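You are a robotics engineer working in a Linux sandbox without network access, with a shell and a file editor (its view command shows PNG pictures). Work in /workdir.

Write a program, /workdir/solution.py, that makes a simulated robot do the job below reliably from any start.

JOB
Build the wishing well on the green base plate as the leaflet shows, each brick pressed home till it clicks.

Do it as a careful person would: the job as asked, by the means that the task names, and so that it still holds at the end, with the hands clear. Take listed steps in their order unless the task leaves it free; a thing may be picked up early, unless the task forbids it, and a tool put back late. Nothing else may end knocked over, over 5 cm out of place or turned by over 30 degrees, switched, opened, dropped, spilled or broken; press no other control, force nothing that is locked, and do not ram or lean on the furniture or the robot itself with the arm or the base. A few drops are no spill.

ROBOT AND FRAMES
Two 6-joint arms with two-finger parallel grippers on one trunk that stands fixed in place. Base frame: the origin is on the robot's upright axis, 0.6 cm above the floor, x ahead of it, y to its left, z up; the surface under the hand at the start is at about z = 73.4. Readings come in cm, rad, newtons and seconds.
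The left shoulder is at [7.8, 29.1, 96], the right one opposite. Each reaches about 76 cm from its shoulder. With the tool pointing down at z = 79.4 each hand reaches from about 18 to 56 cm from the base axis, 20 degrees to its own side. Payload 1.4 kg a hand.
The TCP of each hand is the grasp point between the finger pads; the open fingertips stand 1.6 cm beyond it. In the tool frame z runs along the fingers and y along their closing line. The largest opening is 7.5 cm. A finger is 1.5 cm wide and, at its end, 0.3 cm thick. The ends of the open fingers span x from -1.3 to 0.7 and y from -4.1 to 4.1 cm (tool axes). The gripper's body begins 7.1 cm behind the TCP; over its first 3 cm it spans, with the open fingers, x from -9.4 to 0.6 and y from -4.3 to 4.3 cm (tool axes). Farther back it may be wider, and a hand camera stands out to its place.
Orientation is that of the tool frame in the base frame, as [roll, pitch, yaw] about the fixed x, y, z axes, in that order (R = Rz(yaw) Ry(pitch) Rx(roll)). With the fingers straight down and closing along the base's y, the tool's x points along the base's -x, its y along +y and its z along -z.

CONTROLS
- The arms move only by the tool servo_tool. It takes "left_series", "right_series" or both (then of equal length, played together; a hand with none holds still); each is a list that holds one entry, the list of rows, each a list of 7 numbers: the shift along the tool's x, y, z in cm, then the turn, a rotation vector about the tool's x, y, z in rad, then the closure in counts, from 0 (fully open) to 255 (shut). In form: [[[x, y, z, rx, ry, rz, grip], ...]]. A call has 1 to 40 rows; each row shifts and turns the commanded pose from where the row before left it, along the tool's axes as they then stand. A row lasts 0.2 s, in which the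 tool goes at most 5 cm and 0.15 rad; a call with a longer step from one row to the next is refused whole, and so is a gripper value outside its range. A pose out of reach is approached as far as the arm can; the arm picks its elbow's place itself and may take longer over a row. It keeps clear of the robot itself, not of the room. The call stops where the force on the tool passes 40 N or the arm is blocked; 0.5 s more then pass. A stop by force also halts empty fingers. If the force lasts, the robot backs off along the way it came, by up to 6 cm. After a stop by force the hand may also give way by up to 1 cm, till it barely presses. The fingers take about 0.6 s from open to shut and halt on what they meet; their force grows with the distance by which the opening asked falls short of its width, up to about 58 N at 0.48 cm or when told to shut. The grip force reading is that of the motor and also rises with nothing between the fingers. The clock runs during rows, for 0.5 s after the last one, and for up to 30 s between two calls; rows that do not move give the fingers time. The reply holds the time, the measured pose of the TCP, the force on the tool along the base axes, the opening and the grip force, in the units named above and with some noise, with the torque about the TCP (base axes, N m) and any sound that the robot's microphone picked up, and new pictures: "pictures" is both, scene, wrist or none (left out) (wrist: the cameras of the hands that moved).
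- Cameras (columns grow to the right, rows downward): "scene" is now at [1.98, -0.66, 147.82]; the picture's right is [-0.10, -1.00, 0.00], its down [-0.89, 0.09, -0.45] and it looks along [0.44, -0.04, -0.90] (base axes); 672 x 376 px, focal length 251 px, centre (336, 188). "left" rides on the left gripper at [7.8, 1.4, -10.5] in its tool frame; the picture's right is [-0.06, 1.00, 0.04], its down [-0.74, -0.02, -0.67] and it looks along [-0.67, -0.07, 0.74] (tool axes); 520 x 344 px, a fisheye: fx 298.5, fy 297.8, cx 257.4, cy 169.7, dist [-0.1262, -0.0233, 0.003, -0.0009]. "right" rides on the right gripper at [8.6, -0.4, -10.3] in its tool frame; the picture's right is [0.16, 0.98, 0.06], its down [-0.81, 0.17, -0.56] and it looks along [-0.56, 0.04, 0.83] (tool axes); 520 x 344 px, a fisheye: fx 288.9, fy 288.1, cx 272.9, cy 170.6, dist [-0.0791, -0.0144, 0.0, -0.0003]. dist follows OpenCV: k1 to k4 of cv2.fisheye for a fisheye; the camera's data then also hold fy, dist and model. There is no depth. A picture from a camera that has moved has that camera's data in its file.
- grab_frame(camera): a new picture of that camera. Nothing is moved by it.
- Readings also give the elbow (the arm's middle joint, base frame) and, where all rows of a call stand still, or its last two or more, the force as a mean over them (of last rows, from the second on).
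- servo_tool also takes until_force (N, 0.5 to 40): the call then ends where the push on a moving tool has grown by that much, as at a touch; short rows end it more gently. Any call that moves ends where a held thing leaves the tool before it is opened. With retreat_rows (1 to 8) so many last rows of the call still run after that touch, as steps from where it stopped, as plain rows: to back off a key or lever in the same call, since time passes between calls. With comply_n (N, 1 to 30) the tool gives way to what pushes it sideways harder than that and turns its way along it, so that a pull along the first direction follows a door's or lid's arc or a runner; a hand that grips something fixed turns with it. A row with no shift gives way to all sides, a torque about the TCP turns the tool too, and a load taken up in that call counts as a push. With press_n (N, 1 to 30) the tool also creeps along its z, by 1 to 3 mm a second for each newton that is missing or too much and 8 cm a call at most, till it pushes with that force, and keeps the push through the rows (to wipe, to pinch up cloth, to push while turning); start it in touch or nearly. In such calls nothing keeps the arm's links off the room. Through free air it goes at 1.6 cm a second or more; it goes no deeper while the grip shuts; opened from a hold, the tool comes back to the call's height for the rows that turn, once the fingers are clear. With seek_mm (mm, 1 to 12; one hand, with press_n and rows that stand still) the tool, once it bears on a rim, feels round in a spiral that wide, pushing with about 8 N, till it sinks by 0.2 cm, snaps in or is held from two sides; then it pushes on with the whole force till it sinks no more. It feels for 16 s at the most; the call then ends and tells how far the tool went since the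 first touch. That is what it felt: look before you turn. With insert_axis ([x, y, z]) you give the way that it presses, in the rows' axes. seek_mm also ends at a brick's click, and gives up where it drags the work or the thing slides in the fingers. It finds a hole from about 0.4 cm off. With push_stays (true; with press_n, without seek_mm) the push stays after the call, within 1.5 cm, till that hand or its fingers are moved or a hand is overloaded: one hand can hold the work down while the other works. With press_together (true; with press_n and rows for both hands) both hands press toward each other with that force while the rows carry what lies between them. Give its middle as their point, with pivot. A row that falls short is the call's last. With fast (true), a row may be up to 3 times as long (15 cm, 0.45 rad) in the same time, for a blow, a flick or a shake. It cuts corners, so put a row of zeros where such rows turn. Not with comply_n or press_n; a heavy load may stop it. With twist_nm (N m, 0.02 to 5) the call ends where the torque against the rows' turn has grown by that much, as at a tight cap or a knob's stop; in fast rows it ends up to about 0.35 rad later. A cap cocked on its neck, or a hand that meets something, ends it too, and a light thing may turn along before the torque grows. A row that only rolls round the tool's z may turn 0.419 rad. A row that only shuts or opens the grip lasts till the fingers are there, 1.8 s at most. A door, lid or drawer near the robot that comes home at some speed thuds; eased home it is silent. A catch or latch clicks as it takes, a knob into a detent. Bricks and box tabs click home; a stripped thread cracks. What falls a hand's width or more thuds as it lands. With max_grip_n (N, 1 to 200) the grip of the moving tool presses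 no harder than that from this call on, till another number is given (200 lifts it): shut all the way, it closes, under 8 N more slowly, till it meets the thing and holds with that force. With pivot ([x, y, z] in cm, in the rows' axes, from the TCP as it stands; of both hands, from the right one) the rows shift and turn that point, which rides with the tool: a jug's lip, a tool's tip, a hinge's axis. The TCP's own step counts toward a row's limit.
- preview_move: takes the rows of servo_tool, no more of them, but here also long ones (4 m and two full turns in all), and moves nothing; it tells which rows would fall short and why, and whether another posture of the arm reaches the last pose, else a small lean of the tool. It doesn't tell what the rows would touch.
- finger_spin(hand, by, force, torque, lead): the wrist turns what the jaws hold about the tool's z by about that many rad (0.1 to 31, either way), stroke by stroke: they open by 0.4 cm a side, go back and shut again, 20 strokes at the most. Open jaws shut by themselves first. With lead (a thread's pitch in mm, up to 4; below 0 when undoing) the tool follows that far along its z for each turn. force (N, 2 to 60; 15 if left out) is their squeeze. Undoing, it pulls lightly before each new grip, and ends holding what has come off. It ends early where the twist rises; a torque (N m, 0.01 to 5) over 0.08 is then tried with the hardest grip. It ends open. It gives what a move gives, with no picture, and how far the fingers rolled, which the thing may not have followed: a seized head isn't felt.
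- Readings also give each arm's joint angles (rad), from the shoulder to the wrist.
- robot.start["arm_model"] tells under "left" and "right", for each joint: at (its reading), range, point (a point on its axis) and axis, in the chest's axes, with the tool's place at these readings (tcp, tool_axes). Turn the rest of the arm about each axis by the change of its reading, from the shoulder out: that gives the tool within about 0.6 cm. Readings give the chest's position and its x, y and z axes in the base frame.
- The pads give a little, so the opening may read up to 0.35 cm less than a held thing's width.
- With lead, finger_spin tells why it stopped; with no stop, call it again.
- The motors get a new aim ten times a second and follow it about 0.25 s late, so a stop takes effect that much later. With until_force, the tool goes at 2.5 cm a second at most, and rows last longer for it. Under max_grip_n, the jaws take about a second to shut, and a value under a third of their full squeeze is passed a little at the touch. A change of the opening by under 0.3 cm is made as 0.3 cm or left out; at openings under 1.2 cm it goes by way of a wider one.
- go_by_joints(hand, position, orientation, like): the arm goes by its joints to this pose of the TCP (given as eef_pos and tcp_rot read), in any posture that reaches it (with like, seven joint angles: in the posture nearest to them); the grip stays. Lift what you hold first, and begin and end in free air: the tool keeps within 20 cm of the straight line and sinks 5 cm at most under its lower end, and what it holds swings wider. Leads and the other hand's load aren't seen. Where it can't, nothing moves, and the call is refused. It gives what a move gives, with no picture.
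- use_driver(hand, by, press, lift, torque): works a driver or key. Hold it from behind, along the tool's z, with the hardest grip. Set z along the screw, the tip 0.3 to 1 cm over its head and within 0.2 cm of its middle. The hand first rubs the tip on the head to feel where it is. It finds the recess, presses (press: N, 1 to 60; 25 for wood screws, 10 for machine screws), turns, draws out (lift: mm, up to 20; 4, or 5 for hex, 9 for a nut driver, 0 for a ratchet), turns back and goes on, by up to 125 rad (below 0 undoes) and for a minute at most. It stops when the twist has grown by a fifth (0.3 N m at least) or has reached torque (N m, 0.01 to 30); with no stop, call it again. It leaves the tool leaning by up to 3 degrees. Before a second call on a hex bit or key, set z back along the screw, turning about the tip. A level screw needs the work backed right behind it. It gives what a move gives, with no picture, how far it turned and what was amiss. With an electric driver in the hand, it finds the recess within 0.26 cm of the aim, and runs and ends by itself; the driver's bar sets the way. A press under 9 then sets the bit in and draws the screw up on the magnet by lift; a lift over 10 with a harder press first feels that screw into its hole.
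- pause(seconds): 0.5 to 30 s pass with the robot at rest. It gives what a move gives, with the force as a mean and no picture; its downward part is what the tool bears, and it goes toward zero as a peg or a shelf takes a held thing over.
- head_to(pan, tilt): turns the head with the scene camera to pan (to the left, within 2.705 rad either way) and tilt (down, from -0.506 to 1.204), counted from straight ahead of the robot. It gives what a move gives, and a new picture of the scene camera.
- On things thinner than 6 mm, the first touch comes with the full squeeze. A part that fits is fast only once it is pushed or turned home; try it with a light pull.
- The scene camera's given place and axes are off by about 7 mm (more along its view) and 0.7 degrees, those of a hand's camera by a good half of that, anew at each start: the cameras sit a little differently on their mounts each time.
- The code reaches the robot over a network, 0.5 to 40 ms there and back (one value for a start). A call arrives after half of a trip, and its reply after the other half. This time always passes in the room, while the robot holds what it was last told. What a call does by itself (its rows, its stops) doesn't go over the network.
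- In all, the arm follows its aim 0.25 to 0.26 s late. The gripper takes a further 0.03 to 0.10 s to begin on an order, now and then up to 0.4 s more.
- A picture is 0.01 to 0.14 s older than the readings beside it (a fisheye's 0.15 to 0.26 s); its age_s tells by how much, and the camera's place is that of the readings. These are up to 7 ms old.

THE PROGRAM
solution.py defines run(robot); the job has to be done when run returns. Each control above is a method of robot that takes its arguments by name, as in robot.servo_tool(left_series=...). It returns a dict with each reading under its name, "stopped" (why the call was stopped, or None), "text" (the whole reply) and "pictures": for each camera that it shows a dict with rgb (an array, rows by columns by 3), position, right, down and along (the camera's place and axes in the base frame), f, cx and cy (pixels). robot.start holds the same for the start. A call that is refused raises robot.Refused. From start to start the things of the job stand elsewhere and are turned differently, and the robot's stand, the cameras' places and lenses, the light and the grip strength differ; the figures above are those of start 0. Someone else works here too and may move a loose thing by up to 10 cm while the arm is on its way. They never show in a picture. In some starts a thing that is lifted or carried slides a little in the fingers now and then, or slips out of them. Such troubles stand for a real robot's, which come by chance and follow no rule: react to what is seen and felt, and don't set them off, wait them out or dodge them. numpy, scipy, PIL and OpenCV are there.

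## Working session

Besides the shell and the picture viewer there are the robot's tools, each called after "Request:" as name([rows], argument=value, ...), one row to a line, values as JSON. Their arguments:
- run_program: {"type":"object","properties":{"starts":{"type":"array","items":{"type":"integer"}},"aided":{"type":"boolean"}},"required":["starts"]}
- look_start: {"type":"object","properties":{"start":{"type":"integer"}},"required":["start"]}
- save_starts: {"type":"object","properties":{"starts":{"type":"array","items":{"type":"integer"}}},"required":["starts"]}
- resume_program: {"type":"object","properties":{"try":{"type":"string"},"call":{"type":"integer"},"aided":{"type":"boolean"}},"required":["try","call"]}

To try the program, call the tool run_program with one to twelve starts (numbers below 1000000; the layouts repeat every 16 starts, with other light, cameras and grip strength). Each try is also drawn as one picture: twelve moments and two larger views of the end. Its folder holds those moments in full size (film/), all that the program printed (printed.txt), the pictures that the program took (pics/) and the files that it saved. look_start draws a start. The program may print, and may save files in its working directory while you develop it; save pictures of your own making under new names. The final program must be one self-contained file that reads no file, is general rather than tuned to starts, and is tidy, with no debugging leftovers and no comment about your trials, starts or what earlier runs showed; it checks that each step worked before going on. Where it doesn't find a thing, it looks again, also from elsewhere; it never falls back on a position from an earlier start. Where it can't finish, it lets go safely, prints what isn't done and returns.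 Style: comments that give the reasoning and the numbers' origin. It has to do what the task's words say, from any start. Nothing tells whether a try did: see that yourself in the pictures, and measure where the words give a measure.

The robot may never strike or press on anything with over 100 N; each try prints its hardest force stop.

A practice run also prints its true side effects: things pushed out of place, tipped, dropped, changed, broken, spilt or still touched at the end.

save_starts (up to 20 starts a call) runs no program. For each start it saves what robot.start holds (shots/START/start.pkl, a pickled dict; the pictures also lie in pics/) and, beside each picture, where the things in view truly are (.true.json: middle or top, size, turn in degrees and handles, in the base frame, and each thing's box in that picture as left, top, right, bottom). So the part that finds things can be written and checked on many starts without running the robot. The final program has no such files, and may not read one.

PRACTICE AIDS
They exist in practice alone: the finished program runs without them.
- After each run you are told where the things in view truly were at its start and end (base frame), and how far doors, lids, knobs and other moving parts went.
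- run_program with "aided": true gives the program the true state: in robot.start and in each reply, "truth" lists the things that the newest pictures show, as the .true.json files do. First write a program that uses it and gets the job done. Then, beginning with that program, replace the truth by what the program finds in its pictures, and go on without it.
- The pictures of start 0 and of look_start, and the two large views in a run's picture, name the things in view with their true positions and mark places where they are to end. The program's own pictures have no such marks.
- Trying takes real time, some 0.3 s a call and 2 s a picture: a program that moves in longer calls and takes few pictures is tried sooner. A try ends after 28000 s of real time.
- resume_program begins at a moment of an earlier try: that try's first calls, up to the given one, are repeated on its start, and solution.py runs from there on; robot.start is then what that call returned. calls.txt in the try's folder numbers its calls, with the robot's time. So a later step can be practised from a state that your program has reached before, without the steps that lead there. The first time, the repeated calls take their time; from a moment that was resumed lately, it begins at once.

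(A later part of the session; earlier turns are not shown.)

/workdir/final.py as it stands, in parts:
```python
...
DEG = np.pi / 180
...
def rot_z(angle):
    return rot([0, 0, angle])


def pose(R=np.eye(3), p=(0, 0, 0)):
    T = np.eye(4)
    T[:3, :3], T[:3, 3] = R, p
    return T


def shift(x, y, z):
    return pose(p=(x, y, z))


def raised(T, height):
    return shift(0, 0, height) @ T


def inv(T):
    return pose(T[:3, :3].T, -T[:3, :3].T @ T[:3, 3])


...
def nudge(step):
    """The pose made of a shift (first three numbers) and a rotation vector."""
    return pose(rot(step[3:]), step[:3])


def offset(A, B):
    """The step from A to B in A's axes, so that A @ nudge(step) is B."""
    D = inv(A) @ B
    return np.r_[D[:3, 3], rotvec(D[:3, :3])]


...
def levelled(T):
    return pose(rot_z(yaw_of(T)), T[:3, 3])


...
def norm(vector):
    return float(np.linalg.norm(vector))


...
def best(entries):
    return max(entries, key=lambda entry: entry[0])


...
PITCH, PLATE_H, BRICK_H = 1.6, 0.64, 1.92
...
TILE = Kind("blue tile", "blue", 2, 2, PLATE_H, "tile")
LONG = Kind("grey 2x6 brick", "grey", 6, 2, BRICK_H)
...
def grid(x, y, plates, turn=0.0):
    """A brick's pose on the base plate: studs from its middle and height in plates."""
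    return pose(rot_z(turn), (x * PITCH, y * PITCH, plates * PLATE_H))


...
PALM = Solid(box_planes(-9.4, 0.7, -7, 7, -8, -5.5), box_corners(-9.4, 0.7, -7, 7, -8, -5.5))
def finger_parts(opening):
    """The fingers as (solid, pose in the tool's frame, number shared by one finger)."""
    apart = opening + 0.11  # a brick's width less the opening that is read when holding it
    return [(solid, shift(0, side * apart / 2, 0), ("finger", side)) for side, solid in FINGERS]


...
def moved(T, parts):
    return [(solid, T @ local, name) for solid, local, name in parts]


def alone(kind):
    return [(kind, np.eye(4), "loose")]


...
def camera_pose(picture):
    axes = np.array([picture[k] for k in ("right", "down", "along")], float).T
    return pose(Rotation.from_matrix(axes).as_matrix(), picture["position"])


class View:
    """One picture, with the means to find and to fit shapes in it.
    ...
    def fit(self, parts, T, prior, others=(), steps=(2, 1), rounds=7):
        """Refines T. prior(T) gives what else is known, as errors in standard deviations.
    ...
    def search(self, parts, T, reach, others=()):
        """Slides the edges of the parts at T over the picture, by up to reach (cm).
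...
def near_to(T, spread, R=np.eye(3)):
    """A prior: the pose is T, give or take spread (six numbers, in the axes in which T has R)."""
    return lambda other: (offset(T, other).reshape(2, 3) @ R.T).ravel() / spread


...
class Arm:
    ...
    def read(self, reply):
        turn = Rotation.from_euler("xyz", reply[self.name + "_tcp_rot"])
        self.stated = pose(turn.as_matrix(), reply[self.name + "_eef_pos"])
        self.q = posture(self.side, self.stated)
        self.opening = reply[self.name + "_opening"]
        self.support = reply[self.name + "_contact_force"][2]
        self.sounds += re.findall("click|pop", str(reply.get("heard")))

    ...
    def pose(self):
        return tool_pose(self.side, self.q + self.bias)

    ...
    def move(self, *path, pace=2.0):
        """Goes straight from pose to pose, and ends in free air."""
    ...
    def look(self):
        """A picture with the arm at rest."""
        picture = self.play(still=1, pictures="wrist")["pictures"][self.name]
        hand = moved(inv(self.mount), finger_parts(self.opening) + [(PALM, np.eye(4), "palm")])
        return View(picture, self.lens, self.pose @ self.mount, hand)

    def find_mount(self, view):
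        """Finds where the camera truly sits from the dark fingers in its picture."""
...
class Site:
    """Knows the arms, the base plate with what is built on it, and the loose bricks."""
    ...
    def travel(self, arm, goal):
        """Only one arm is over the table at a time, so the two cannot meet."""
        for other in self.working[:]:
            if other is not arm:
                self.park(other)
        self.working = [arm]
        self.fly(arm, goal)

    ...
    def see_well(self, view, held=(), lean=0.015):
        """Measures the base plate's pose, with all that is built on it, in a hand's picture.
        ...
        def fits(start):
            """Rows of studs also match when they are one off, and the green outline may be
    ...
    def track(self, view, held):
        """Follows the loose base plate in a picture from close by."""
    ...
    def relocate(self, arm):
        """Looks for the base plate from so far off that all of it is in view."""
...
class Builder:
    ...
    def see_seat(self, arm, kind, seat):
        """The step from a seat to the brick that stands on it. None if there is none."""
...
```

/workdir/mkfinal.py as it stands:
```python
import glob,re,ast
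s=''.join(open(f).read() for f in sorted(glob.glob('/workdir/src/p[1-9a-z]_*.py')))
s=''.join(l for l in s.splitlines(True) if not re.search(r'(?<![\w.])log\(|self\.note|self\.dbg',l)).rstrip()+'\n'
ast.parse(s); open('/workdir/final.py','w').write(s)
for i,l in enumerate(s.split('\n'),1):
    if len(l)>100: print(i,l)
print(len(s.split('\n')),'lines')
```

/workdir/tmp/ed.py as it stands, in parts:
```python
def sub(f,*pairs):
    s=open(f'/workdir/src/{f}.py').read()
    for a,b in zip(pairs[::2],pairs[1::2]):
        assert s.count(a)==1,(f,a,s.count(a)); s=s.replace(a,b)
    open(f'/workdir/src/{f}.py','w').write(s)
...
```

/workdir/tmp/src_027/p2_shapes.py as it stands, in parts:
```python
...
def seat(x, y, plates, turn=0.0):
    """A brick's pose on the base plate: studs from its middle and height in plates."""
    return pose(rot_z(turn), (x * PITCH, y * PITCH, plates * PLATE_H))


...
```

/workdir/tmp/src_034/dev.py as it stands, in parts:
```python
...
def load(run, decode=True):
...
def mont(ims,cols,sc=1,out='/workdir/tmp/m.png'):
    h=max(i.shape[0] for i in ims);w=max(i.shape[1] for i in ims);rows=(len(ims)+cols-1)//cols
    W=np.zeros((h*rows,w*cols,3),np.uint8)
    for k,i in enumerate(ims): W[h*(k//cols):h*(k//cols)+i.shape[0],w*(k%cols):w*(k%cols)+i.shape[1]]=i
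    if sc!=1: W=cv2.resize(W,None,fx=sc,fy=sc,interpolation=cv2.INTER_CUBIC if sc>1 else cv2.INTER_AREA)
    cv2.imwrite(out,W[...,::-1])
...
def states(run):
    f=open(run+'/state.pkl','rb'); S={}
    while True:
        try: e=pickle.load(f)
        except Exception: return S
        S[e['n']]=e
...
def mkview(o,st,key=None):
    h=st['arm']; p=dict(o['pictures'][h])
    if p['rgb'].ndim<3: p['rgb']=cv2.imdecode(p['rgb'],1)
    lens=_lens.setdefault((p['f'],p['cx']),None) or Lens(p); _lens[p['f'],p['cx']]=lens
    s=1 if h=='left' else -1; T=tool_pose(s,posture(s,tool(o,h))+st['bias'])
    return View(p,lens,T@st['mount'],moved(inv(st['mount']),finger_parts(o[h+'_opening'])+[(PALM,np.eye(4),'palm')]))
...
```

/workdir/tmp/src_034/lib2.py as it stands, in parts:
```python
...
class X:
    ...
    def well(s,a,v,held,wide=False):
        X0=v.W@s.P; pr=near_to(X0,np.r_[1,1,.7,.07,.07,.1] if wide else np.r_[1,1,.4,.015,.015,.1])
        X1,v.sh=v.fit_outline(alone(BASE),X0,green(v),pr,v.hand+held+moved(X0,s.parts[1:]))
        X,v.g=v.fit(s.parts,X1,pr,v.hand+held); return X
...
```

View /workdir/tmp/m.png

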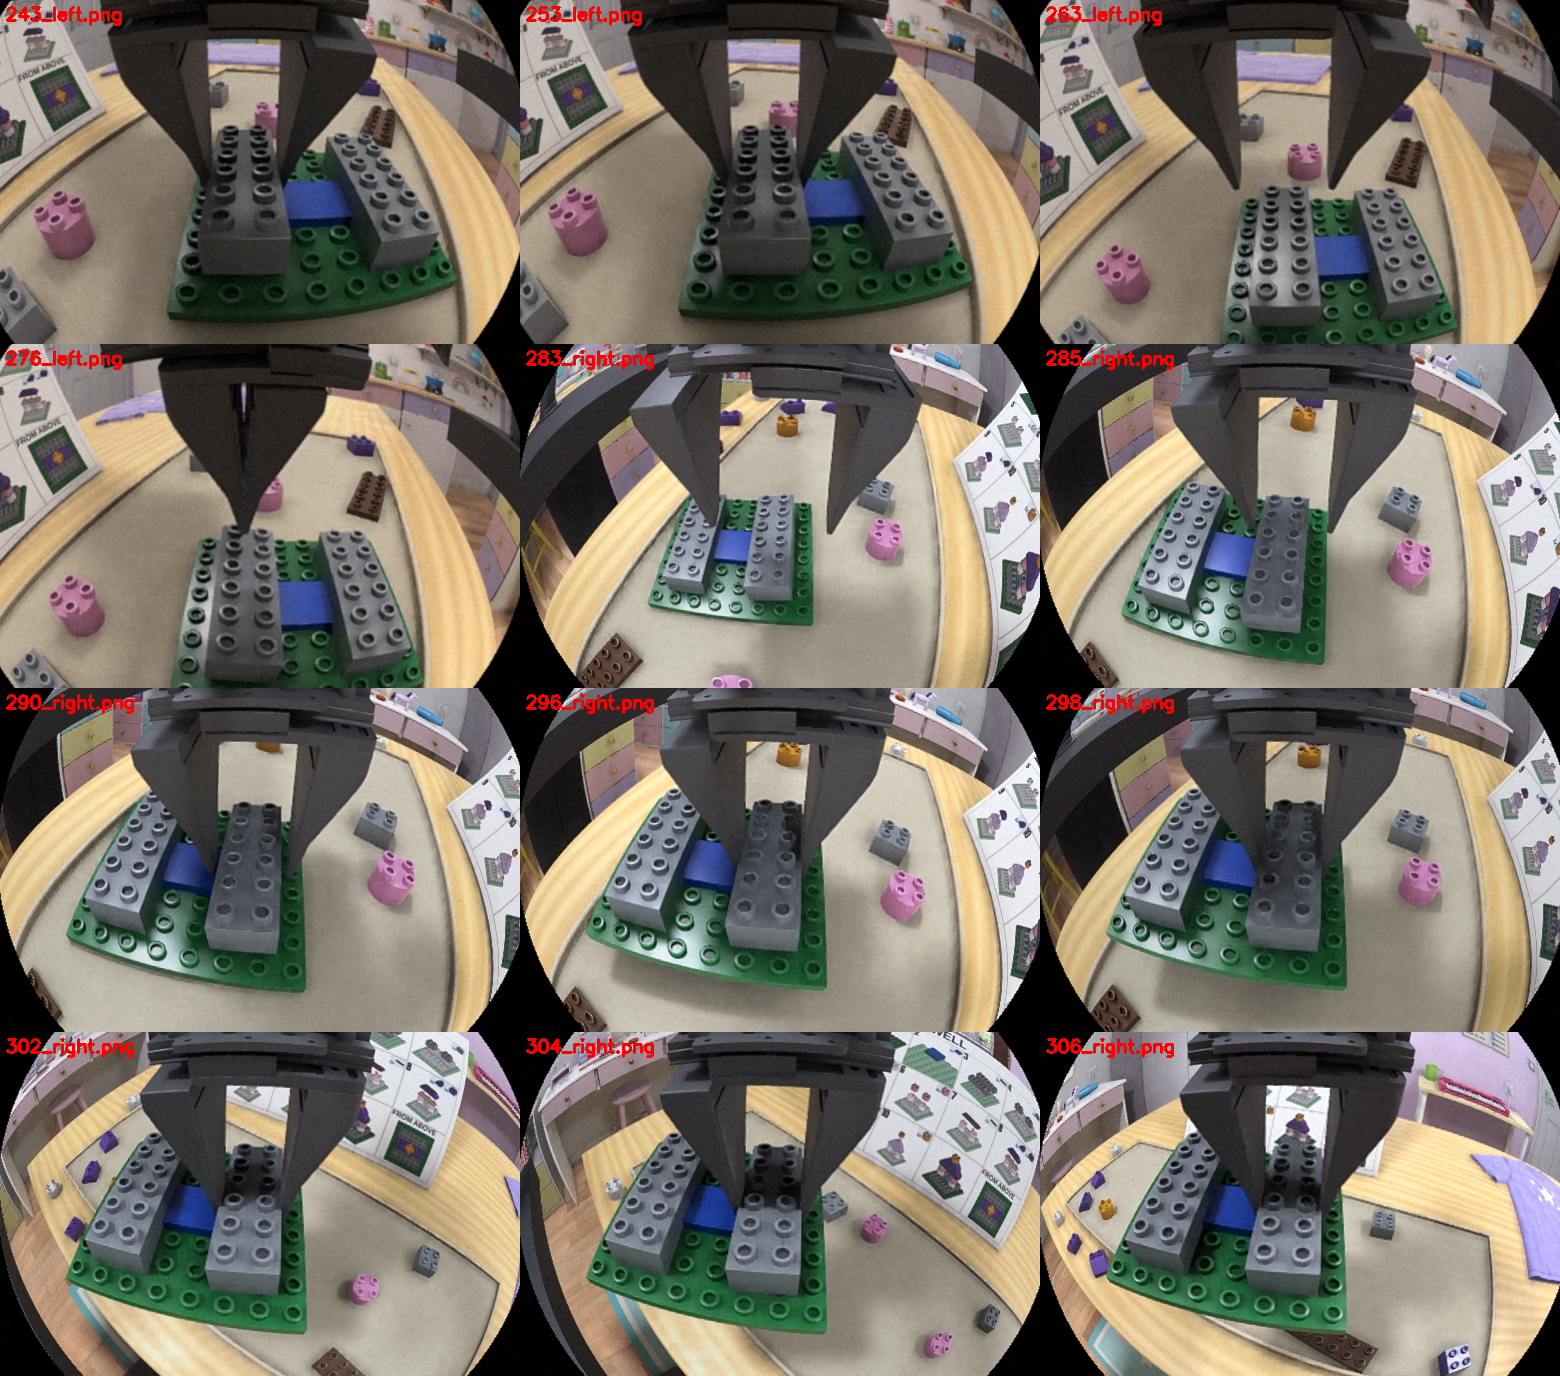

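```bash
cd /workdir; export OMP_NUM_THREADS=1 OPENBLAS_NUM_THREADS=1; cat > tmp/r217.py <<'E'
import json,sys,glob
exec(open('final.py').read())
np.set_printoptions(precision=2,suppress=True,linewidth=200)
D='runs/035_start217/pics/'
def pic(n):
    f=glob.glob(D+'%03d_*.png'%n)[0] if n else D+'000_left.png'
    p=json.load(open(f[:-3]+'json')); p['rgb']=cv2.imread(f)[...,::-1].copy(); return p
def fmt(d): return '[%4.1f %4.1f %4.1f|%4.1f %4.1f %4.1f]'%(*d[:3]*10,*np.degrees(d[3:]))
print(open(D+'000_left.json').read())
for n in (253,263,276): print(n,{k:v for k,v in pic(n).items() if k in('position','along')})
E
python tmp/r217.py; sed -n 225,275p runs/035_start217/calls.txt | tr '\n' ';'; grep -n "def see_seat" -A22 src/pb_build.py; grep -n "def make_sure" -A75 src/pb_build.py
```

```text
{"position": [26.68, 19.1, 107.08], "right": [-0.0002, 1.0, -0.0052], "down": [0.8215, 0.0032, 0.5702], "along": [0.5702, -0.0041, -0.8215], "f": 302.2, "cx": 275.6, "cy": 173.9, "fy": 301.4, "dist": [-0.0987, -0.0141, -0.001, -0.0009], "model": "fisheye", "age_s": 0.213}
253 {'position': [42.59, 0.09, 85.14], 'along': [0.1655, -0.855, -0.4915]}
263 {'position': [42.8, 0.15, 89.34], 'along': [0.1611, -0.8553, -0.4925]}
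276 {'position': [42.41, 0.45, 88.79], 'along': [0.1546, -0.8417, -0.5174]}
225 394.9 s servo_tool;226 396.2 s servo_tool;227 397.3 s servo_tool;228 398.2 s servo_tool;229 399.1 s servo_tool;230 400.5 s servo_tool;231 401.2 s servo_tool;232 403.2 s servo_tool;233 405.1 s servo_tool;234 406.6 s servo_tool;235 407.3 s servo_tool;236 408.6 s servo_tool;237 410.7 s servo_tool;238 412.9 s servo_tool;239 414.4 s servo_tool;240 415.9 s servo_tool;241 417.2 s servo_tool;242 419.5 s servo_tool;243 420.2 s servo_tool;244 422.2 s servo_tool;245 430.8 s servo_tool;246 433.3 s servo_tool;247 441.9 s servo_tool;248 444.0 s servo_tool;249 444.7 s servo_tool;250 460.7 s servo_tool;251 461.4 s servo_tool;252 462.6 s servo_tool;253 463.3 s servo_tool;254 464.0 s servo_tool;255 464.9 s servo_tool;256 465.6 s servo_tool;257 466.5 s servo_tool;258 467.2 s servo_tool;259 468.1 s servo_tool;260 469.1 s servo_tool;261 469.8 s servo_tool;262 471.6 s servo_tool;263 472.3 s servo_tool;264 473.9 s servo_tool;265 474.8 s servo_tool;266 478.9 s servo_tool;267 479.6 s servo_tool;268 482.0 s servo_tool;269 482.7 s servo_tool;270 486.2 s servo_tool;271 486.9 s servo_tool;272 492.1 s servo_tool;273 492.8 s servo_tool;274 493.5 s servo_tool;275 494.2 s servo_tool;389:    def see_seat(self, arm, kind, seat):
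390-        """The step from a seat to the brick that stands on it. None if there is none."""
391-        site, view = self.site, arm.look()
392-        site.track(view, moved(inv(view.camera) @ site.plate @ seat, alone(kind)))
393-        plate = inv(view.camera) @ site.plate
394-        well = moved(plate, site.well)
395-        match, T = view.search(alone(kind), plate @ seat @ shift(0, 0, 0.15), 0.6)
396-        prior = near_to(plate @ seat, [0.2, 0.2, 0.3, 0.05, 0.05, 0.05])
397-        T = right_row(view, kind, view.fit(alone(kind), T, prior, view.hand + well)[0], well)
398-        miss = offset(plate @ seat, T)
399-        sight = miss[:3] - inv(plate @ seat)[:3, 3]
400-        self.dbg = miss[2]
401-        miss[:3] = self.at_rest(seat, miss[:3], sight / sight[2], 0)
402-        log("   check", fmt(miss), "rawz %.1f" % (self.dbg * 10), "m%.2f" % match, arm.sounds)
403-        aside = max(norm(miss[:2]), 0.1)  # the farther off, the more easily edges match by chance
404-        return miss if match > 0.2 + aside / 2 and aside < 0.6 and miss[2] > -0.3 else None
405-
406-    def press_on_top(self, arm, point):
407-        """Presses on a point with the lower corner of the shut fingertips."""
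408-        corners = tip_corners(arm.pose)
409-        share = np.clip(0.5 + (corners[0, 2] - corners[1, 2]) / 0.25, 0.1, 0.9)
410-        T = shift(*point - (1 - share) * corners[0] - share * corners[1]) @ arm.pose
411-        if arm.gap:
418:    def make_sure(self):
419-        """The pending brick has to look home and to have clicked.
420-
421-        Till then it is pressed from above where it stands highest. A long one takes more force
422-        than the arm may give, so it goes down end by end. One that will not sink is seated anew."""
423-        site, move = self.site, self.pending
424-        grasp, seat, arm, kind = move.grasp, move.seat, move.grasp.arm, move.brick.kind
425-        rounds = 6 if kind.long else 4
426-        for count in range(rounds + 1):
427-            above = raised(site.plate @ seat @ grasp.T, 4.5)
428-            if norm((arm.pose - above)[:3, 3]) > 2.5:
429-                site.travel(arm, above)
430-            miss = self.see_seat(arm, kind, seat)
431-            if miss is None:
432-                site.lost = clicked(arm)  # then it cannot have gone, so the view must be wrong
433-                if not site.lost:
434-                    self.pending, self.last_seen = None, (site.plate @ seat)[:3, 3]
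435-                    site.stock.append(Brick(kind, raised(site.plate @ seat, STUD_H)))
436-                raise Trouble(f"the {kind.name} is not on its seat")
437-            # Clicks at the same moment are heard as one, so after pops the last sound decides.
438-            heard = clicked(arm) or (arm.sounds[-1:] == ["click"] and self.presses > 1)
439-            askew = norm(miss[3:5]) > 5 * DEG or abs(miss[5]) > 3 * DEG
440-            aside, proud = norm(miss[:2]), miss[2]
441-            if aside < 0.2 and proud < 0.2 and (heard or self.presses > 11 and not askew):
442-                if not heard:
443-                    print(f"The {kind.name} sits flush, but no click was heard.")
444-                site.well.append((kind, seat, len(site.well)))
445-                self.to_do = [entry for entry in self.to_do if norm((entry[2] - seat)[:3, 3]) > 0.1]
446-                self.pending, self.searches, site.vouched = None, 0, False
447-                self.planner.forgive_seats()
448-                return
449-            if aside > 0.15 or proud > 0.5 or count >= rounds / 2 and (askew or proud > 0.25):
450-                break
451-            if count == rounds:
452-                raise Trouble(f"the {kind.name} does not click")
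453-            spot = np.clip(np.array([-miss[4], miss[3]]) / (3 * DEG), -0.55, 0.55)
454-            if kind.long:
455-                spot[0] = 3.0 * (-1) ** count
456-            elif kind is SLOPE:
457-                spot[0] = -0.45
458-            self.press_on_top(arm, apply(site.plate @ seat, [*spot, proud + kind.top]))
459-            self.presses += 1
460-        log("  REGRASP")
461-        T, arm.gap = levelled(site.plate @ seat @ nudge(miss)) @ grasp.T, LOOSE
462-        arm.move(raised(T, kind.top + 0.5))
463-        arm.sink(T)
464-        self.close_on(kind, grasp)
465-        arm.load = Brick(kind, inv(grasp.T))
466-        self.put_on(move)
467-
468-    # ---- The whole job ----
469-
470-    def advance(self):
471-        """Makes one move toward the next brick of the leaflet."""
472-        if self.pending:
473-            self.make_sure()
474-            return
475-        step, kind, _ = self.to_do[0]
476-        seats = [seat for s, k, seat in self.to_do if (s, k) == (step, kind)]
477-        bricks, middle = self.find(kind), self.site.plate[:3, 3]
478-        nearer = rot_z(bearing(self.site.nearest_arm(middle), middle)) @ [-DRAW, 0, 0]
479-        if self.draws < 3 and self.planner.eased_by(nearer, kind, seats):
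480-            self.draw_plate(nearer)
481-            return
482-        move = self.planner.choose(bricks, seats)
483-        log("STEP", step, kind.name, "t=%.0f" % self.robot.last["time_s"], "cost %.1f" % move.cost, move.brick and move.brick.middle)
484-        if move.brick is None:
485-            self.rake(min(bricks, key=lambda brick: brick.middle[0]))
486-            return
487-        arm = move.grasp.arm
488-        move = self.pick(move, seats)
489-        if move.seat is None:
490-            self.set_down(arm, move.spot)
491-            return
492-        self.planner.failures.append(self.site.plate @ move.seat @ move.grasp.T)
493-        self.bring_over(arm, move.seat)
```

Request:
save_starts(starts=[217])

```text
shots/217: start.pkl, pics/000_scene.true.json, pics/000_right.true.json, pics/000_left.true.json
```

```bash
cd /workdir; export OMP_NUM_THREADS=1 OPENBLAS_NUM_THREADS=1; cat > tmp/r217.py <<'E'
import json,sys,glob,pickle
exec(open('final.py').read())
np.set_printoptions(precision=2,suppress=True,linewidth=200)
D='runs/035_start217/pics/'
def pic(n):
    f=glob.glob(D+'%03d_*.png'%n)[0]
    p=json.load(open(f[:-3]+'json')); p['rgb']=cv2.imread(f)[...,::-1].copy(); return p
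def fmt(d): return '[%4.1f %4.1f %4.1f|%4.1f %4.1f %4.1f]'%(*d[:3]*10,*np.degrees(d[3:]))
class R: start=pickle.load(open('shots/217/start.pkl','rb'))
B=Builder(R); site=B.site
def view_of(arm,n,opening):
    p=pic(n); hand=moved(inv(arm.mount), finger_parts(opening)+[(PALM,np.eye(4),'palm')])
    return View(p,arm.lens,camera_pose(p)@inv(arm.stated_mount)@arm.mount,hand)
for arm,ns in zip(site.arms,((8,11,13,16),(22,24,27,30))):
    arm.mount=arm.stated_mount@nudge(np.median([offset(arm.stated_mount,arm.find_mount(view_of(arm,n,5.1))) for n in ns],0))
site.well+= [(TILE,grid(0,0,1),1),(LONG,grid(0,-2,1),2)]
true=pose(rot_z(-81*DEG),(41.3,-11.4,75.0)); seat=grid(0,2,1)
def aligned(arm,n,op):
    v=view_of(arm,n,op); site.plate=true
    site.well.append((LONG,raised(seat,.25),3))
    for _ in range(2):
        P,s=site.see_well(v,lean=0.08); v.camera=true@inv(P)@v.camera
    site.well.pop(); print(n,'sure',s); return v
if __name__=='__main__':
  arm=site.arms[0]; ims=[]
  for n,op in ((263,4.2),(276,0)):
    v=aligned(arm,n,op); kind=LONG
    P,s=site.see_well(v,moved(inv(v.camera)@site.plate@seat,alone(kind))); print(' track',s,fmt(offset(true,P)))
    plate=inv(v.camera)@P; well=moved(plate,site.well)
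    match,T=v.search(alone(kind),plate@seat@shift(0,0,.15),.6); print(' search',match,fmt(offset(plate@seat,T)))
    prior=near_to(plate@seat,[0.2,0.2,0.3,0.05,0.05,0.05])
    T,g=v.fit(alone(kind),T,prior,v.hand+well); print(' fit',g,fmt(offset(plate@seat,T)),v.search(alone(kind),T,0,v.hand)[0])
    for rows in (0,-1,1):
        st=T@shift(rows*PITCH,0,0); o,gain=v.fit(alone(kind),st,near_to(st,[0.3,0.3,0.2,0.02,0.02,0.05]),v.hand+well)
        m=v.search(alone(kind),o,0,v.hand)[0]; print('  row',rows,gain,m,gain*m,fmt(offset(plate@seat,o)))
E
python tmp/r217.py
```

```text
263 sure 0.8391867451530566
 track 0.8464434827583424 [ 0.1 -0.1 -0.2| 0.1 -0.2  0.2]
 search 0.6608549952507019 [ 0.9  0.0  2.3|-0.0 -0.4  0.0]
 fit 114.35894470214843 [ 0.3  0.1  2.7|-0.7  0.2 -0.0] 0.6750802993774414
  row 0 114.35740356445312 0.6715214848518372 76.79345344540233 [ 0.3  0.0  2.6|-0.7  0.2 -0.0]
  row -1 81.87450866699218 0.46713560819625854 38.24649840192524 [-16.1  0.1  3.1|-0.7  0.2 -0.1]
  row 1 62.75073394775391 0.4481309950351715 28.120548843194275 [16.7 -0.2  2.5|-1.3 -0.3 -0.0]
276 sure 0.7159784608840942
 track 0.8525361530364506 [-0.1  0.0  0.1|-0.1  0.0 -0.0]
 search 0.4860558807849884 [ 0.1 -3.3  1.6|-0.9 -0.0 -0.7]
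 fit 112.32373046875 [ 0.5  0.4  1.7| 7.9 -0.4 -0.1] 0.6262528896331787
  row 0 112.289794921875 0.6251593232154846 70.19901219736494 [ 0.5  0.4  1.7| 8.0 -0.4 -0.1]
  row -1 83.8161849975586 0.5542109608650208 46.451848423537285 [-15.3  0.4  1.5| 7.8 -0.5 -0.1]
  row 1 82.21336364746094 0.5063629746437073 41.62980337199315 [16.4  0.4  2.1| 7.9 -0.4 -0.0]
```

```bash
cd /workdir; export OMP_NUM_THREADS=1 OPENBLAS_NUM_THREADS=1; cat > tmp/r217b.py <<'E'
__name__='x'; exec(open('tmp/r217.py').read())
arm=site.arms[0]; kind=LONG
v1=aligned(arm,263,4.2); C=v1.camera@inv(view_of(arm,263,4.2).camera)
va=aligned(arm,276,0)
v=view_of(arm,276,0); v.camera=C@v.camera
actual=v.camera@inv(va.camera)@true
print('plate moved',fmt(offset(true,actual)))
rng=np.random.default_rng(0)
arm.look=lambda: v
for i in range(10):
    site.plate=true@nudge(rng.normal(0,1,6)*[.1,.1,.1,.005,.005,.005]*(i>0)); site.vouched=True
    P,s=site.see_well(v,moved(inv(v.camera)@site.plate@seat,alone(kind)))
    try: m=B.see_seat(arm,kind,seat)
    except Trouble as t: m=str(t)
    plate=inv(v.camera)@P; well=moved(plate,site.well)
    match,T=v.search(alone(kind),plate@seat@shift(0,0,.15),.6)
    T2=v.fit(alone(kind),T,near_to(plate@seat,[0.2,0.2,0.3,0.05,0.05,0.05]),v.hand+well)[0]
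    print('%.2f'%s,fmt(offset(actual,P)),'m%.2f'%match,fmt(offset(plate@seat,T)),fmt(offset(plate@seat,T2)),m if m is None or isinstance(m,str) else fmt(m))
E
python tmp/r217b.py
```

```text
263 sure 0.8391867451530566
276 sure 0.7159784608840942
plate moved [-18.0 -3.6  0.4| 0.1 -0.3 -0.9]
0.42 [15.9  0.0  0.0|-0.1 -0.0 -0.0] m0.39 [ 0.0 -2.3  1.5|-0.5 -0.0 -0.5] [ 0.5  0.3  2.0| 7.6 -0.4 -0.1] None
0.42 [16.0 -0.0  0.0|-0.1  0.0 -0.0] m0.38 [ 0.0 -2.3  1.5|-0.5 -0.0 -0.5] [ 0.5  0.3  2.0| 7.6 -0.5 -0.0] None
0.42 [15.9  0.0  0.1|-0.1 -0.0 -0.0] m0.38 [ 0.0 -2.3  1.5|-0.5 -0.0 -0.5] [ 0.5  0.3  1.9| 7.6 -0.4 -0.1] None
0.42 [16.0 -0.0  0.0|-0.1  0.0 -0.0] m0.38 [ 0.0 -2.3  1.5|-0.5 -0.0 -0.5] [ 0.5  0.3  1.9| 7.6 -0.5 -0.1] None
0.42 [16.0  0.0  0.0|-0.1 -0.0 -0.0] m0.38 [ 0.0 -2.3  1.5|-0.5 -0.0 -0.5] [ 0.5  0.3  2.0| 7.6 -0.4 -0.0] None
0.42 [15.9 -0.0  0.0|-0.1 -0.0 -0.0] m0.39 [ 0.0 -2.3  1.5|-0.5 -0.0 -0.5] [ 0.5  0.3  2.0| 7.6 -0.4 -0.0] None
0.42 [15.9  0.0  0.1|-0.1 -0.0 -0.0] m0.39 [ 0.0 -2.3  1.5|-0.5 -0.0 -0.5] [ 0.5  0.3  2.0| 7.7 -0.4 -0.1] None
0.42 [15.9 -0.0  0.0|-0.1 -0.0 -0.0] m0.39 [ 0.0 -2.3  1.5|-0.5 -0.0 -0.5] [ 0.5  0.3  2.0| 7.6 -0.4 -0.1] None
0.42 [15.9 -0.0  0.0|-0.1  0.0 -0.0] m0.38 [ 0.0 -2.3  1.5|-0.5 -0.0 -0.5] [ 0.5  0.3  2.0| 7.7 -0.5 -0.0] None
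0.42 [15.9  0.0  0.1|-0.1 -0.0  0.0] m0.39 [ 0.0 -2.3  1.5|-0.5 -0.0 -0.5] [ 0.6  0.3  1.9| 7.6 -0.4 -0.1] None
```

```bash
cd /workdir; cat src/dev.py; ls src; grep -n "def see_well" -A58 src/p*_site.py; grep -h "sure" runs/034_start19*/exp.txt | head -5; cat tmp/ed.py
```

```text
import pickle, numpy as np, cv2, glob, sys
np.set_printoptions(precision=2,suppress=True,linewidth=200)
def load(run, decode=True):
    if isinstance(run,int) or str(run).isdigit(): run=glob.glob(f'/workdir/runs/{int(run):03d}_*')[0]
    f=open(run+'/log.pkl','rb'); L=[]
    while True:
        try: e=pickle.load(f)
        except Exception: break
        if decode:
            for p in e[3].get('pictures',{}).values(): p['rgb']=cv2.imdecode(p['rgb'],1)
        L.append(e)
    return L
def extra(o):
    return [l for l in o['text'].split('\n') if not l.startswith(('left_','right_','chest','head','time_s','left joints','right joints','stops so'))]
def mont(ims,cols,sc=1,out='/workdir/tmp/m.png'):
    h=max(i.shape[0] for i in ims);w=max(i.shape[1] for i in ims);rows=(len(ims)+cols-1)//cols
    W=np.zeros((h*rows,w*cols,3),np.uint8)
    for k,i in enumerate(ims): W[h*(k//cols):h*(k//cols)+i.shape[0],w*(k%cols):w*(k%cols)+i.shape[1]]=i
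    if sc!=1: W=cv2.resize(W,None,fx=sc,fy=sc,interpolation=cv2.INTER_CUBIC if sc>1 else cv2.INTER_AREA)
    cv2.imwrite(out,W[...,::-1])
import time
def use(*names):
    for n in names: exec(compile(open(glob.glob(f'/workdir/src/{n}_*.py')[0]).read(),glob.glob(f'/workdir/src/{n}_*.py')[0],'exec'),globals())
def tool(o,h): return pose(Rotation.from_euler('xyz',o[h+'_tcp_rot']).as_matrix(),o[h+'_eef_pos'])
def overlay(view,parts,crop=None,Z=3,size=None):
    """zoomed picture with thin model edges; rotated by 180 for hand cameras"""
    import copy
    if crop is None: lo,hi=view.window(parts[:1],1,15)
    else: lo,hi=np.array(crop[:2]),np.array(crop[2:])
    if size is not None:
        c=(lo+hi)//2; size=np.array(size); lo=np.clip(c-size//2,0,np.array(view.lens.size)-size); hi=lo+size
    L=copy.copy(view.lens); L.tables={}; L.focal=L.focal*Z; L.centre=(L.centre-lo+.5)*Z-.5; L.size=tuple((hi-lo)*Z)
    r,c=np.mgrid[:L.size[1],:L.size[0]]; L.tables[1]=(np.float32(L.rays(np.stack([c,r],-1))),None)
    im=cv2.resize(view.rgb[lo[1]:hi[1],lo[0]:hi[0]],None,fx=Z,fy=Z,interpolation=cv2.INTER_CUBIC)
    if parts:
        lab=Drawing(L,1,(0,0,*L.size),parts).label
        e=np.zeros(lab.shape,bool); e[1:]|=lab[1:]!=lab[:-1]; e[:,1:]|=lab[:,1:]!=lab[:,:-1]
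        im[e]=im[e]*.4+np.array([255,40,40])*.6
    return im[::-1,::-1].copy() if view.lens.size[0]<600 else im
def kind_of(name):
    for k,K in (('green',BASE),('tile',TILE),('grey two-by-six',LONG),('grey',GREY),('white',WHITE),('pink',PINK),('brown',BEAM),('sloped',SLOPE),('purple',PURPLE),('yellow',YELLOW)):
        if k in name: return K
def true_pose(t): return pose(rot_z(t['yaw']*DEG),[*t['centre'][:2],t['centre'][2]-kind_of(t['name']).top/2])
def scat(x,y,c=None,W=380,H=280,title=''):
    x=np.asarray(x,float);y=np.asarray(y,float)
    im=np.full((H,W,3),255,np.uint8); x0,x1,y0,y1=min(x.min(),0),max(x.max(),0),min(y.min(),0),max(y.max(),0)
    X=lambda v:int(20+(v-x0)/(x1-x0+1e-9)*(W-40)); Y=lambda v:int(H-20-(v-y0)/(y1-y0+1e-9)*(H-50))
    cv2.line(im,(X(0),0),(X(0),H),(200,200,200));cv2.line(im,(0,Y(0)),(W,Y(0)),(200,200,200))
    cols=[(220,0,0),(0,150,0),(0,0,230),(200,150,0),(160,0,200),(0,170,170),(0,0,0),(128,128,128)]
    for i in range(len(x)): cv2.circle(im,(X(x[i]),Y(y[i])),2,cols[int(c[i])%8] if c is not None else (0,0,0),-1)
    cv2.putText(im,'%s x %.3g..%.3g y %.3g..%.3g'%(title,x0,x1,y0,y1),(4,14),0,.42,(0,0,0)); return im
def scenes():
    """(name, picture, truth) of scene pictures with parked arms, then of the starts"""
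    import json; out=[]
    for run in sorted(glob.glob('/workdir/runs/007_*'))+['/workdir/runs/010_start%d'%s for s in(0,3,8)]:
        L=load(run,False); o=[o for n,c,k,o in L if c=='head_to'][0]; p=o['pictures']['scene']; p['rgb']=cv2.imdecode(p['rgb'],1)
        T=list(o['truth']); T+=[t for e in L for t in e[3].get('truth',[]) if 'yellow' in t['name']][:1]
        out.append((run[-7:],p,T))
    for s in range(16):
        out.append((str(s),pickle.load(open(f'/workdir/shots/{s}/start.pkl','rb'))['pictures']['scene'],json.load(open(f'/workdir/shots/{s}/pics/000_scene.true.json'))['things']))
    return out
def log(*a): print(*a)
def fmt(d): return '[%4.1f %4.1f %4.1f|%4.1f %4.1f %4.1f]'%(*d[:3]*10,*np.degrees(d[3:]))
def useall(): use(*sorted(f.split('/')[-1].split('_')[0] for f in glob.glob('/workdir/src/p*_*.py')))
def states(run):
    f=open(run+'/state.pkl','rb'); S={}
    while True:
        try: e=pickle.load(f)
        except Exception: return S
        S[e['n']]=e
_lens={}
def mkview(o,st,key=None):
    h=st['arm']; p=dict(o['pictures'][h])
    if p['rgb'].ndim<3: p['rgb']=cv2.imdecode(p['rgb'],1)
    lens=_lens.setdefault((p['f'],p['cx']),None) or Lens(p); _lens[p['f'],p['cx']]=lens
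    s=1 if h=='left' else -1; T=tool_pose(s,posture(s,tool(o,h))+st['bias'])
    return View(p,lens,T@st['mount'],moved(inv(st['mount']),finger_parts(o[h+'_opening'])+[(PALM,np.eye(4),'palm')]))
def mktray(st):
    t=Tray.__new__(Tray); t.frame,t.half=st['tray']; return t

def snap(run,n=0):
    import io
    K={k.name:k for k in globals().values() if isinstance(k,Kind)}
    class U(pickle.Unpickler):
        def persistent_load(s,p):
            if p[0]=='lens':
                l=Lens.__new__(Lens); l.__dict__=pickle.loads(p[1]); return l
            return K[p[1]] if p[0]=='kind' else None if p[0]=='robot' else globals()[p[1]]
    f=open('/workdir/runs/'+run+'/snaps.pkl','rb')
    while True:
        k,b=pickle.load(f)
        if k>=n: return U(io.BytesIO(b)).load()
_VERB=1
dev.py
hook_drill.py
hook_drop.py
lib0.py
lib1.py
lib2.py
p1_geometry.py
p2_shapes.py
p3_vision.py
p4_kinematics.py
p5_survey.py
p6_arm.py
p7_find.py
p8_plan.py
p9_site.py
pa_choose.py
pb_build.py
rec.py
100:    def see_well(self, view, held=(), lean=0.015):
101-        """Measures the base plate's pose, with all that is built on it, in a hand's picture.
102-
103-        Also returns how sure that is: about 1 if it is right, and seldom over 0.8 if not."""
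104-        green, hiding = green_mask(view), view.hand + list(held)
105-
106-        def fits(start):
107-            """Rows of studs also match when they are one off, and the green outline may be
108-            hardly in view. So each gives a first guess, and both have a say in the result."""
109-            guess = inv(view.camera) @ start
110-            prior = near_to(guess, [1, 1, 0.7, lean, lean, 0.1])
111-            by_outline = view.fit_outline(alone(BASE), guess, green, prior,
112-                                          hiding + moved(guess, self.well[1:]))
113-            for T in (by_outline, view.search(self.well, guess, 2, hiding)[1]):
114-                T, gain = view.fit(self.well, T, prior, hiding, steps=(2,))
115-                sure = (view.search(self.well, T, 0, hiding)[0] + 0.4 * view.outline_share(
116-                    alone(BASE), T, green, hiding + moved(T, self.well[1:])))
117-                yield gain * sure, sure, T, prior
118-
119-        found = list(fits(levelled(self.plate)))
120-        if best(found)[1] < 0.92:  # the plate is loose, and may have been moved
121-            square = green_square(view, levelled(self.plate))[1]
122-            found += [*fits(square), *fits(pose(self.plate[:3, :3], square[:3, 3]))]
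123-        _, sure, T, prior = best(found)
124-        return view.camera @ view.fit(self.well, T, prior, hiding, steps=(1,))[0], sure
125-
126-    def track(self, view, held):
127-        """Follows the loose base plate in a picture from close by."""
128-        plate, sure = self.see_well(view, held)
129-        jump = norm((plate - self.plate)[:2, 3])
130-        log("   well sure %.2f jump %.1f" % (sure, jump)) if sure < 0.8 or jump > 0.8 else None
131-        if sure < (0.9 if jump > 0.8 else 0.4 if self.vouched else 0.7 + 0.25 * jump):
132-            self.lost = True
133-            raise Trouble("the base plate is not where it was")
134-        self.plate, self.vouched = plate, True
135-
136-    def relocate(self, arm):
137-        """Looks for the base plate from so far off that all of it is in view."""
138-        held = moved(inv(arm.mount) @ arm.load.pose, alone(arm.load.kind)) if arm.load else ()
139-        sights = []
140-        for across, tilt in ((0, 0), (10, -15), (-10, 15)):
141-            view = self.gaze(arm, self.plate[:3, 3] + (0, across, 0), 33, tilt=tilt)
142-            sights.append(self.see_well(view, held)[::-1])
143-            log("   relocate %.2f" % sights[-1][0], (sights[-1][1] - self.plate)[:3, 3])
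144-            if sights[-1][0] > 0.88:
145-                break
146-        sure, plate = best(sights)
147-        if sure > 0.65:
148-            self.plate, self.lost, self.vouched = levelled(plate), False, True
149-
150-    def get_bearings(self):
151-        """Finds each joint's bias, and the base plate's pose, from pictures of the level plate.
152-
153-        The postures differ widely, so that each joint shows in them."""
154-        scene = self.overlook()
155-        self.tray, sights = Tray(scene, self.plate), []
156-        for arm in sorted(self.arms, key=lambda arm: -norm(self.plate[:3, 3] - arm_base(arm.side))):
157-            arm.gap, mounts = 5.1, []
158-            for roll, tilt, distance in ((0, -15, 33), (1.2, 0, 22), (0, 30, 26), (-1.2, 0, 22)):
133       ! stopped in row 5 (right hand): the force on the tool passed its limit at 40 N (the readings are from after the stop); the commanded pose is now the measured one stopped in row 5 (right hand): the force on the tool passed its limit at 40 N (the readings are from after the stop); the commanded pose is now the measured one
133 TROUBLE the right arm stopped (stopped in row 5 (right hand): the force on the tool passed its limit at 40 N (the readings are from after the stop); the commanded pose is now the measured one)
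231       ! stopped in row 6 (right hand): the force on the tool passed its limit at 49 N (the readings are from after the stop); the commanded pose is now the measured one stopped in row 6 (right hand): the force on the tool passed its limit at 49 N (the readings are from after the stop); the commanded pose is now the measured one
231 TROUBLE the right arm stopped (stopped in row 6 (right hand): the force on the tool passed its limit at 49 N (the readings are from after the stop); the commanded pose is now the measured one)
 50       ! stopped in row 2 (right hand): the held thing left the tool; the commanded pose is now the measured one stopped in row 2 (right hand): the held thing left the tool; the commanded pose is now the measured one

def sub(f,*pairs):
    s=open(f'/workdir/src/{f}.py').read()
    for a,b in zip(pairs[::2],pairs[1::2]):
        assert s.count(a)==1,(f,a,s.count(a)); s=s.replace(a,b)
    open(f'/workdir/src/{f}.py','w').write(s)
def between(f,a,b,new):
    s=open(f'/workdir/src/{f}.py').read(); i=s.index(a); j=s.index(b,i) if b else len(s)
    open(f'/workdir/src/{f}.py','w').write(s[:i]+new+s[j:])
```

```bash
cd /workdir; grep -H "well sure" runs/0{28,29,30,34}_*/exp.txt | sed 's/exp.txt: */exp.txt:/' > tmp/sure.txt; wc -l tmp/sure.txt; awk '{printf "%.1f\n", int($4*10)/10}' tmp/sure.txt | sort | uniq -c; awk '$4<0.6' tmp/sure.txt | sed 's/runs.//; s/.exp.txt//' | tr '\n' ';' | cut -c1-3000; echo; awk '$6>0.8' tmp/sure.txt | sed 's/runs.//; s/.exp.txt//' | tr '\n' ';' | cut -c1-2500
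```

```text
44 tmp/sure.txt
      1 0.6
     22 0.7
      5 0.8
      7 0.9
      9 1.0

028_start70:145    well sure 1.06 jump 1.8;028_start75:871    well sure 1.02 jump 0.9;028_start84:183    well sure 1.04 jump 2.1;029_start129:484    well sure 0.94 jump 0.9;029_start130:653    well sure 1.07 jump 1.1;029_start137:229    well sure 0.75 jump 2.0;029_start148:156    well sure 1.02 jump 2.0;030_start155:575    well sure 0.94 jump 1.0;030_start164:221    well sure 1.04 jump 0.9;030_start164:459    well sure 0.96 jump 0.9;030_start164:472    well sure 0.95 jump 1.2;030_start164:475    well sure 0.96 jump 1.1;034_start196:193    well sure 0.91 jump 2.1;034_start198:130    well sure 0.96 jump 2.2;034_start204:241    well sure 1.02 jump 2.7;
```

```bash
cd /workdir; export OMP_NUM_THREADS=1 OPENBLAS_NUM_THREADS=1; cp final.py tmp/final_035.py; python - <<'E'
exec(open('tmp/ed.py').read())
sub('p9_site',
'''            found += [*fits(square), *fits(pose(self.plate[:3, :3], square[:3, 3]))]
''','''            found += [*fits(square), *fits(pose(self.plate[:3, :3], square[:3, 3]))]
        _, sure, T, _ = best(found)
        if sure < 0.8:  # a hard press can make it slide by just about a row
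            for x, y in ((1, 0), (-1, 0), (0, 1), (0, -1)):
                found += fits(levelled(view.camera @ T) @ grid(x, y, 0))
''',
'else 0.4 if self.vouched','else 0.55 if self.vouched')
sub('pb_build',
'''    def see_seat(self, arm, kind, seat):
        """The step from a seat to the brick that stands on it. None if there is none."""
        site, view = self.site, arm.look()
''','''    def see_seat(self, move):
        """The step from a move's seat to the brick that stands on it. None if there is none."""
        site, seat, arm, kind = self.site, move.seat, move.grasp.arm, move.brick.kind
        above = raised(site.plate @ seat @ move.grasp.T, 4.5)
        if norm((arm.pose - above)[:3, 3]) > 2.5:
            site.travel(arm, above)
        view = arm.look()
''',
'''            above = raised(site.plate @ seat @ grasp.T, 4.5)
            if norm((arm.pose - above)[:3, 3]) > 2.5:
                site.travel(arm, above)
            miss = self.see_seat(arm, kind, seat)
''','''            miss = self.see_seat(move)
            if miss is None:  # taken for loose by mistake, it would lift the base plate along
                site.relocate(arm)
                miss = self.see_seat(move)
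''')
E
python mkfinal.py
cat > tmp/slid.py <<'E'
# artificial slides of the plate, on pictures in which a seated brick is checked
exec(open('src/dev.py').read())
exec(open(sys.argv[1]).read())
import collections
rng=np.random.default_rng(1); K={k.name:k for k in list(globals().values()) if isinstance(k,Kind)}
res=collections.Counter(); t0=time.time()
for run in sorted(glob.glob('runs/034_*')):
    L={e[0]:e for e in load(run,False)}; S=states(run); ns=sorted(S)
    checks=[int(l.split()[0]) for l in open(run+'/exp.txt') if ' check ' in l]
    early=[n for n in checks if len(S[n]['well'])<4]; late=[n for n in checks if 4<=len(S[n]['well'])<16]
    for n in list(rng.choice(early,5,replace=False))+list(rng.choice(late,2,replace=False)):
        st=S[n]; v=mkview(L[n][3],st); true=S[ns[ns.index(n)+1]]['plate']
        name,seat=next(S[m]['well'][-1] for m in ns if len(S[m]['well'])>len(st['well']))
        site=Site.__new__(Site); site.well=[(K[k],T,i) for i,(k,T) in enumerate(st['well'])]
        a=rng.integers(4)*np.pi/2+rng.normal(0,.3); site.plate=true@shift(*rot_z(a)@[rng.uniform(1.2,2.8),0,0]); site.vouched=True
        try:
            site.track(v,moved(inv(v.camera)@site.plate@seat,alone(K[name])))
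            r='right' if norm((site.plate-true)[:2,3])<.3 else 'WRONG'
        except Trouble: r='lost'
        res[r]+=1
        if r=='WRONG': print(run,n,name,fmt(offset(true,site.plate)),flush=True)
print(sys.argv[1],dict(res),'%.0f s'%(time.time()-t0))
E
timeout 560 python tmp/slid.py tmp/final_035.py > tmp/slid_a.txt 2>&1 & timeout 560 python tmp/slid.py final.py > tmp/slid_b.txt 2>&1; wait; cat tmp/slid_a.txt tmp/slid_b.txt
```

```text
2340 lines
runs/034_start197 804 purple slope [-15.5  0.1 -0.2| 0.1 -0.4 -0.2]
runs/034_start198 686 purple slope [15.9  0.0  0.1| 0.0  0.1  0.1]
tmp/final_035.py {'lost': 14, 'right': 68, 'WRONG': 2} 40 s
final.py {'lost': 15, 'right': 69} 42 s
```

```bash
cd /workdir; export OMP_NUM_THREADS=1 OPENBLAS_NUM_THREADS=1; sed -i "s/default_rng(1)/default_rng(2)/; s/sorted(glob.glob('runs\/034_\*'))/sorted(glob.glob('runs\/034_*'))*5/; s/late,2,/late,4,/" tmp/slid.py; timeout 560 python tmp/slid.py tmp/final_035.py > tmp/slid_a.txt 2>&1 & timeout 560 python tmp/slid.py final.py > tmp/slid_b.txt 2>&1; wait; tail -1 tmp/slid_a.txt; cat tmp/slid_b.txt
sed -i 's/try: m=B.see_seat(arm,kind,seat)/try: m=site.track(v,moved(inv(v.camera)@site.plate@seat,alone(kind))) or "tracked"/; s/range(10)/range(3)/' tmp/r217b.py; python tmp/r217b.py
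```

```text
tmp/final_035.py {'right': 450, 'lost': 86, 'WRONG': 4} 226 s
runs/034_start192 789 purple slope [16.2 -0.0  0.1| 0.0  0.0  0.0]
runs/034_start193 424 white round brick [ 0.0 -31.9 -0.0| 0.1  0.1  0.0]
final.py {'right': 458, 'lost': 80, 'WRONG': 2} 236 s
263 sure 0.8436747672746507
276 sure 0.7142224421576848
plate moved [-18.0 -3.6  0.4| 0.1 -0.3 -0.9]
0.81 [-0.0  0.0  0.0|-0.1 -0.0 -0.0] m0.48 [ 0.1 -3.3  1.6|-0.9 -0.0 -0.7] [ 0.5  0.4  1.8| 7.9 -0.3 -0.1] the base plate is not where it was
0.80 [-0.0  0.0  0.0|-0.1  0.0 -0.0] m0.48 [ 0.1 -3.3  1.6|-0.9 -0.0 -0.7] [ 0.5  0.4  1.8| 7.9 -0.4 -0.1] the base plate is not where it was
0.82 [-0.1  0.0  0.0|-0.1  0.0 -0.0] m0.48 [ 0.1 -3.3  1.6|-0.9 -0.0 -0.7] [ 0.5  0.4  1.8| 7.9 -0.3 -0.1] the base plate is not where it was
```

```bash
cd /workdir; export OMP_NUM_THREADS=1 OPENBLAS_NUM_THREADS=1; cat > tmp/slid2.py <<'E'
exec(open('src/dev.py').read())
exec(open('final.py').read())
rng=np.random.default_rng(1); K={k.name:k for k in list(globals().values()) if isinstance(k,Kind)}
ims=[]
for run,n,ds in (('runs/034_start192',789,[(0,0),(1.2,0),(1.6,0),(2,0),(2.3,.3),(2.8,0)]),('runs/034_start193',424,[(0,0),(0,-1.6),(0,-2.3),(0,-2.6),(.3,-2.8)])):
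    L={e[0]:e for e in load(run,False)}; S=states(run); ns=sorted(S)
    st=S[n]; v=mkview(L[n][3],st); true=S[ns[ns.index(n)+1]]['plate']
    name,seat=next(S[m]['well'][-1] for m in ns if len(S[m]['well'])>len(st['well']))
    site=Site.__new__(Site); site.well=[(K[k],T,i) for i,(k,T) in enumerate(st['well'])]
    for d in ds:
        site.plate=true@shift(*d,0)
        P,s=site.see_well(v,moved(inv(v.camera)@site.plate@seat,alone(K[name])))
        print(n,d,'%.2f'%s,fmt(offset(true,P)))
    ims.append(v.rgb[::-1,::-1])
mont(ims,2)
E
python tmp/slid2.py
```

```text
789 (0, 0) 1.09 [-0.0 -0.0 -0.0|-0.0  0.0 -0.0]
789 (1.2, 0) 0.91 [ 0.0  0.1 -0.2| 0.1  1.7  0.1]
789 (1.6, 0) 0.89 [16.1 -0.0 -0.0| 0.0  0.0  0.0]
789 (2, 0) 0.90 [16.1 -0.0 -0.0|-0.0  0.1  0.0]
789 (2.3, 0.3) 0.89 [16.1 -0.0  0.0|-0.0  0.1  0.0]
789 (2.8, 0) 1.05 [ 0.0  0.0  0.0| 0.0  0.0 -0.0]
424 (0, 0) 1.03 [ 0.0  0.0 -0.0| 0.0  0.0 -0.0]
424 (0, -1.6) 1.01 [-0.0  0.0 -0.0| 0.0  0.0  0.0]
424 (0, -2.3) 1.00 [ 0.0  0.0 -0.0| 0.0  0.1  0.0]
424 (0, -2.6) 0.78 [ 0.0 -31.9 -0.0| 0.0  0.1 -0.0]
424 (0.3, -2.8) 0.98 [-0.0  0.0 -0.0| 0.0  0.0  0.0]
```

```bash
cd /workdir; export OMP_NUM_THREADS=1 OPENBLAS_NUM_THREADS=1; sed 's/if sure < 0.8:  # a hard press/if sure < 0.92:  # a hard press/' final.py > tmp/final_92.py; cat > tmp/slid3.py <<'E'
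# all recorded close views, as they were: does a rival ever win?
exec(open('src/dev.py').read())
exec(open(sys.argv[1]).read())
import collections
K={k.name:k for k in list(globals().values()) if isinstance(k,Kind)}
res=collections.Counter(); t0=time.time()
for run in sorted(glob.glob('runs/034_*')+glob.glob('runs/030_*'))[int(sys.argv[2])::2]:
    L={e[0]:e for e in load(run,False)}; S=states(run); ns=sorted(S)
    for l in open(run+'/exp.txt'):
        if not (' check ' in l or ' miss ' in l): continue
        n=int(l.split()[0]); st=S[n]
        if n==ns[-1]: continue
        v=mkview(L[n][3],st); true=S[ns[ns.index(n)+1]]['plate']
        site=Site.__new__(Site); site.well=[(K[k],T,i) for i,(k,T) in enumerate(st['well'])]; site.plate=st['plate']
        if st['load']: held=moved(inv(st['mount'])@st['load'][1],alone(K[st['load'][0]]))
        else:
            nx=next((S[m]['well'][-1] for m in ns if len(S[m]['well'])>len(st['well'])),None)
            if nx is None: continue
            held=moved(inv(v.camera)@site.plate@nx[1],alone(K[nx[0]]))
        P,s=site.see_well(v,held); ok=norm((P-true)[:2,3])<.1
        res[ok,bool(s<.92)]+=1
        if not ok: print(run,n,'%.2f'%s,fmt(offset(true,P)),flush=True)
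    print(run,dict(res),'%.0f s'%(time.time()-t0),flush=True)
E
timeout 570 python tmp/slid3.py tmp/final_92.py 0 > tmp/slid_a.txt 2>&1 & timeout 570 python tmp/slid3.py tmp/final_92.py 1 > tmp/slid_b.txt 2>&1; wait; for f in a b; do grep -v '{' tmp/slid_$f.txt; grep '{' tmp/slid_$f.txt | tail -1; done
```

```text
runs/034_start204 {(True, False): 1245, (True, True): 34} 348 s
runs/034_start207 {(True, False): 1107, (True, True): 96} 412 s
```

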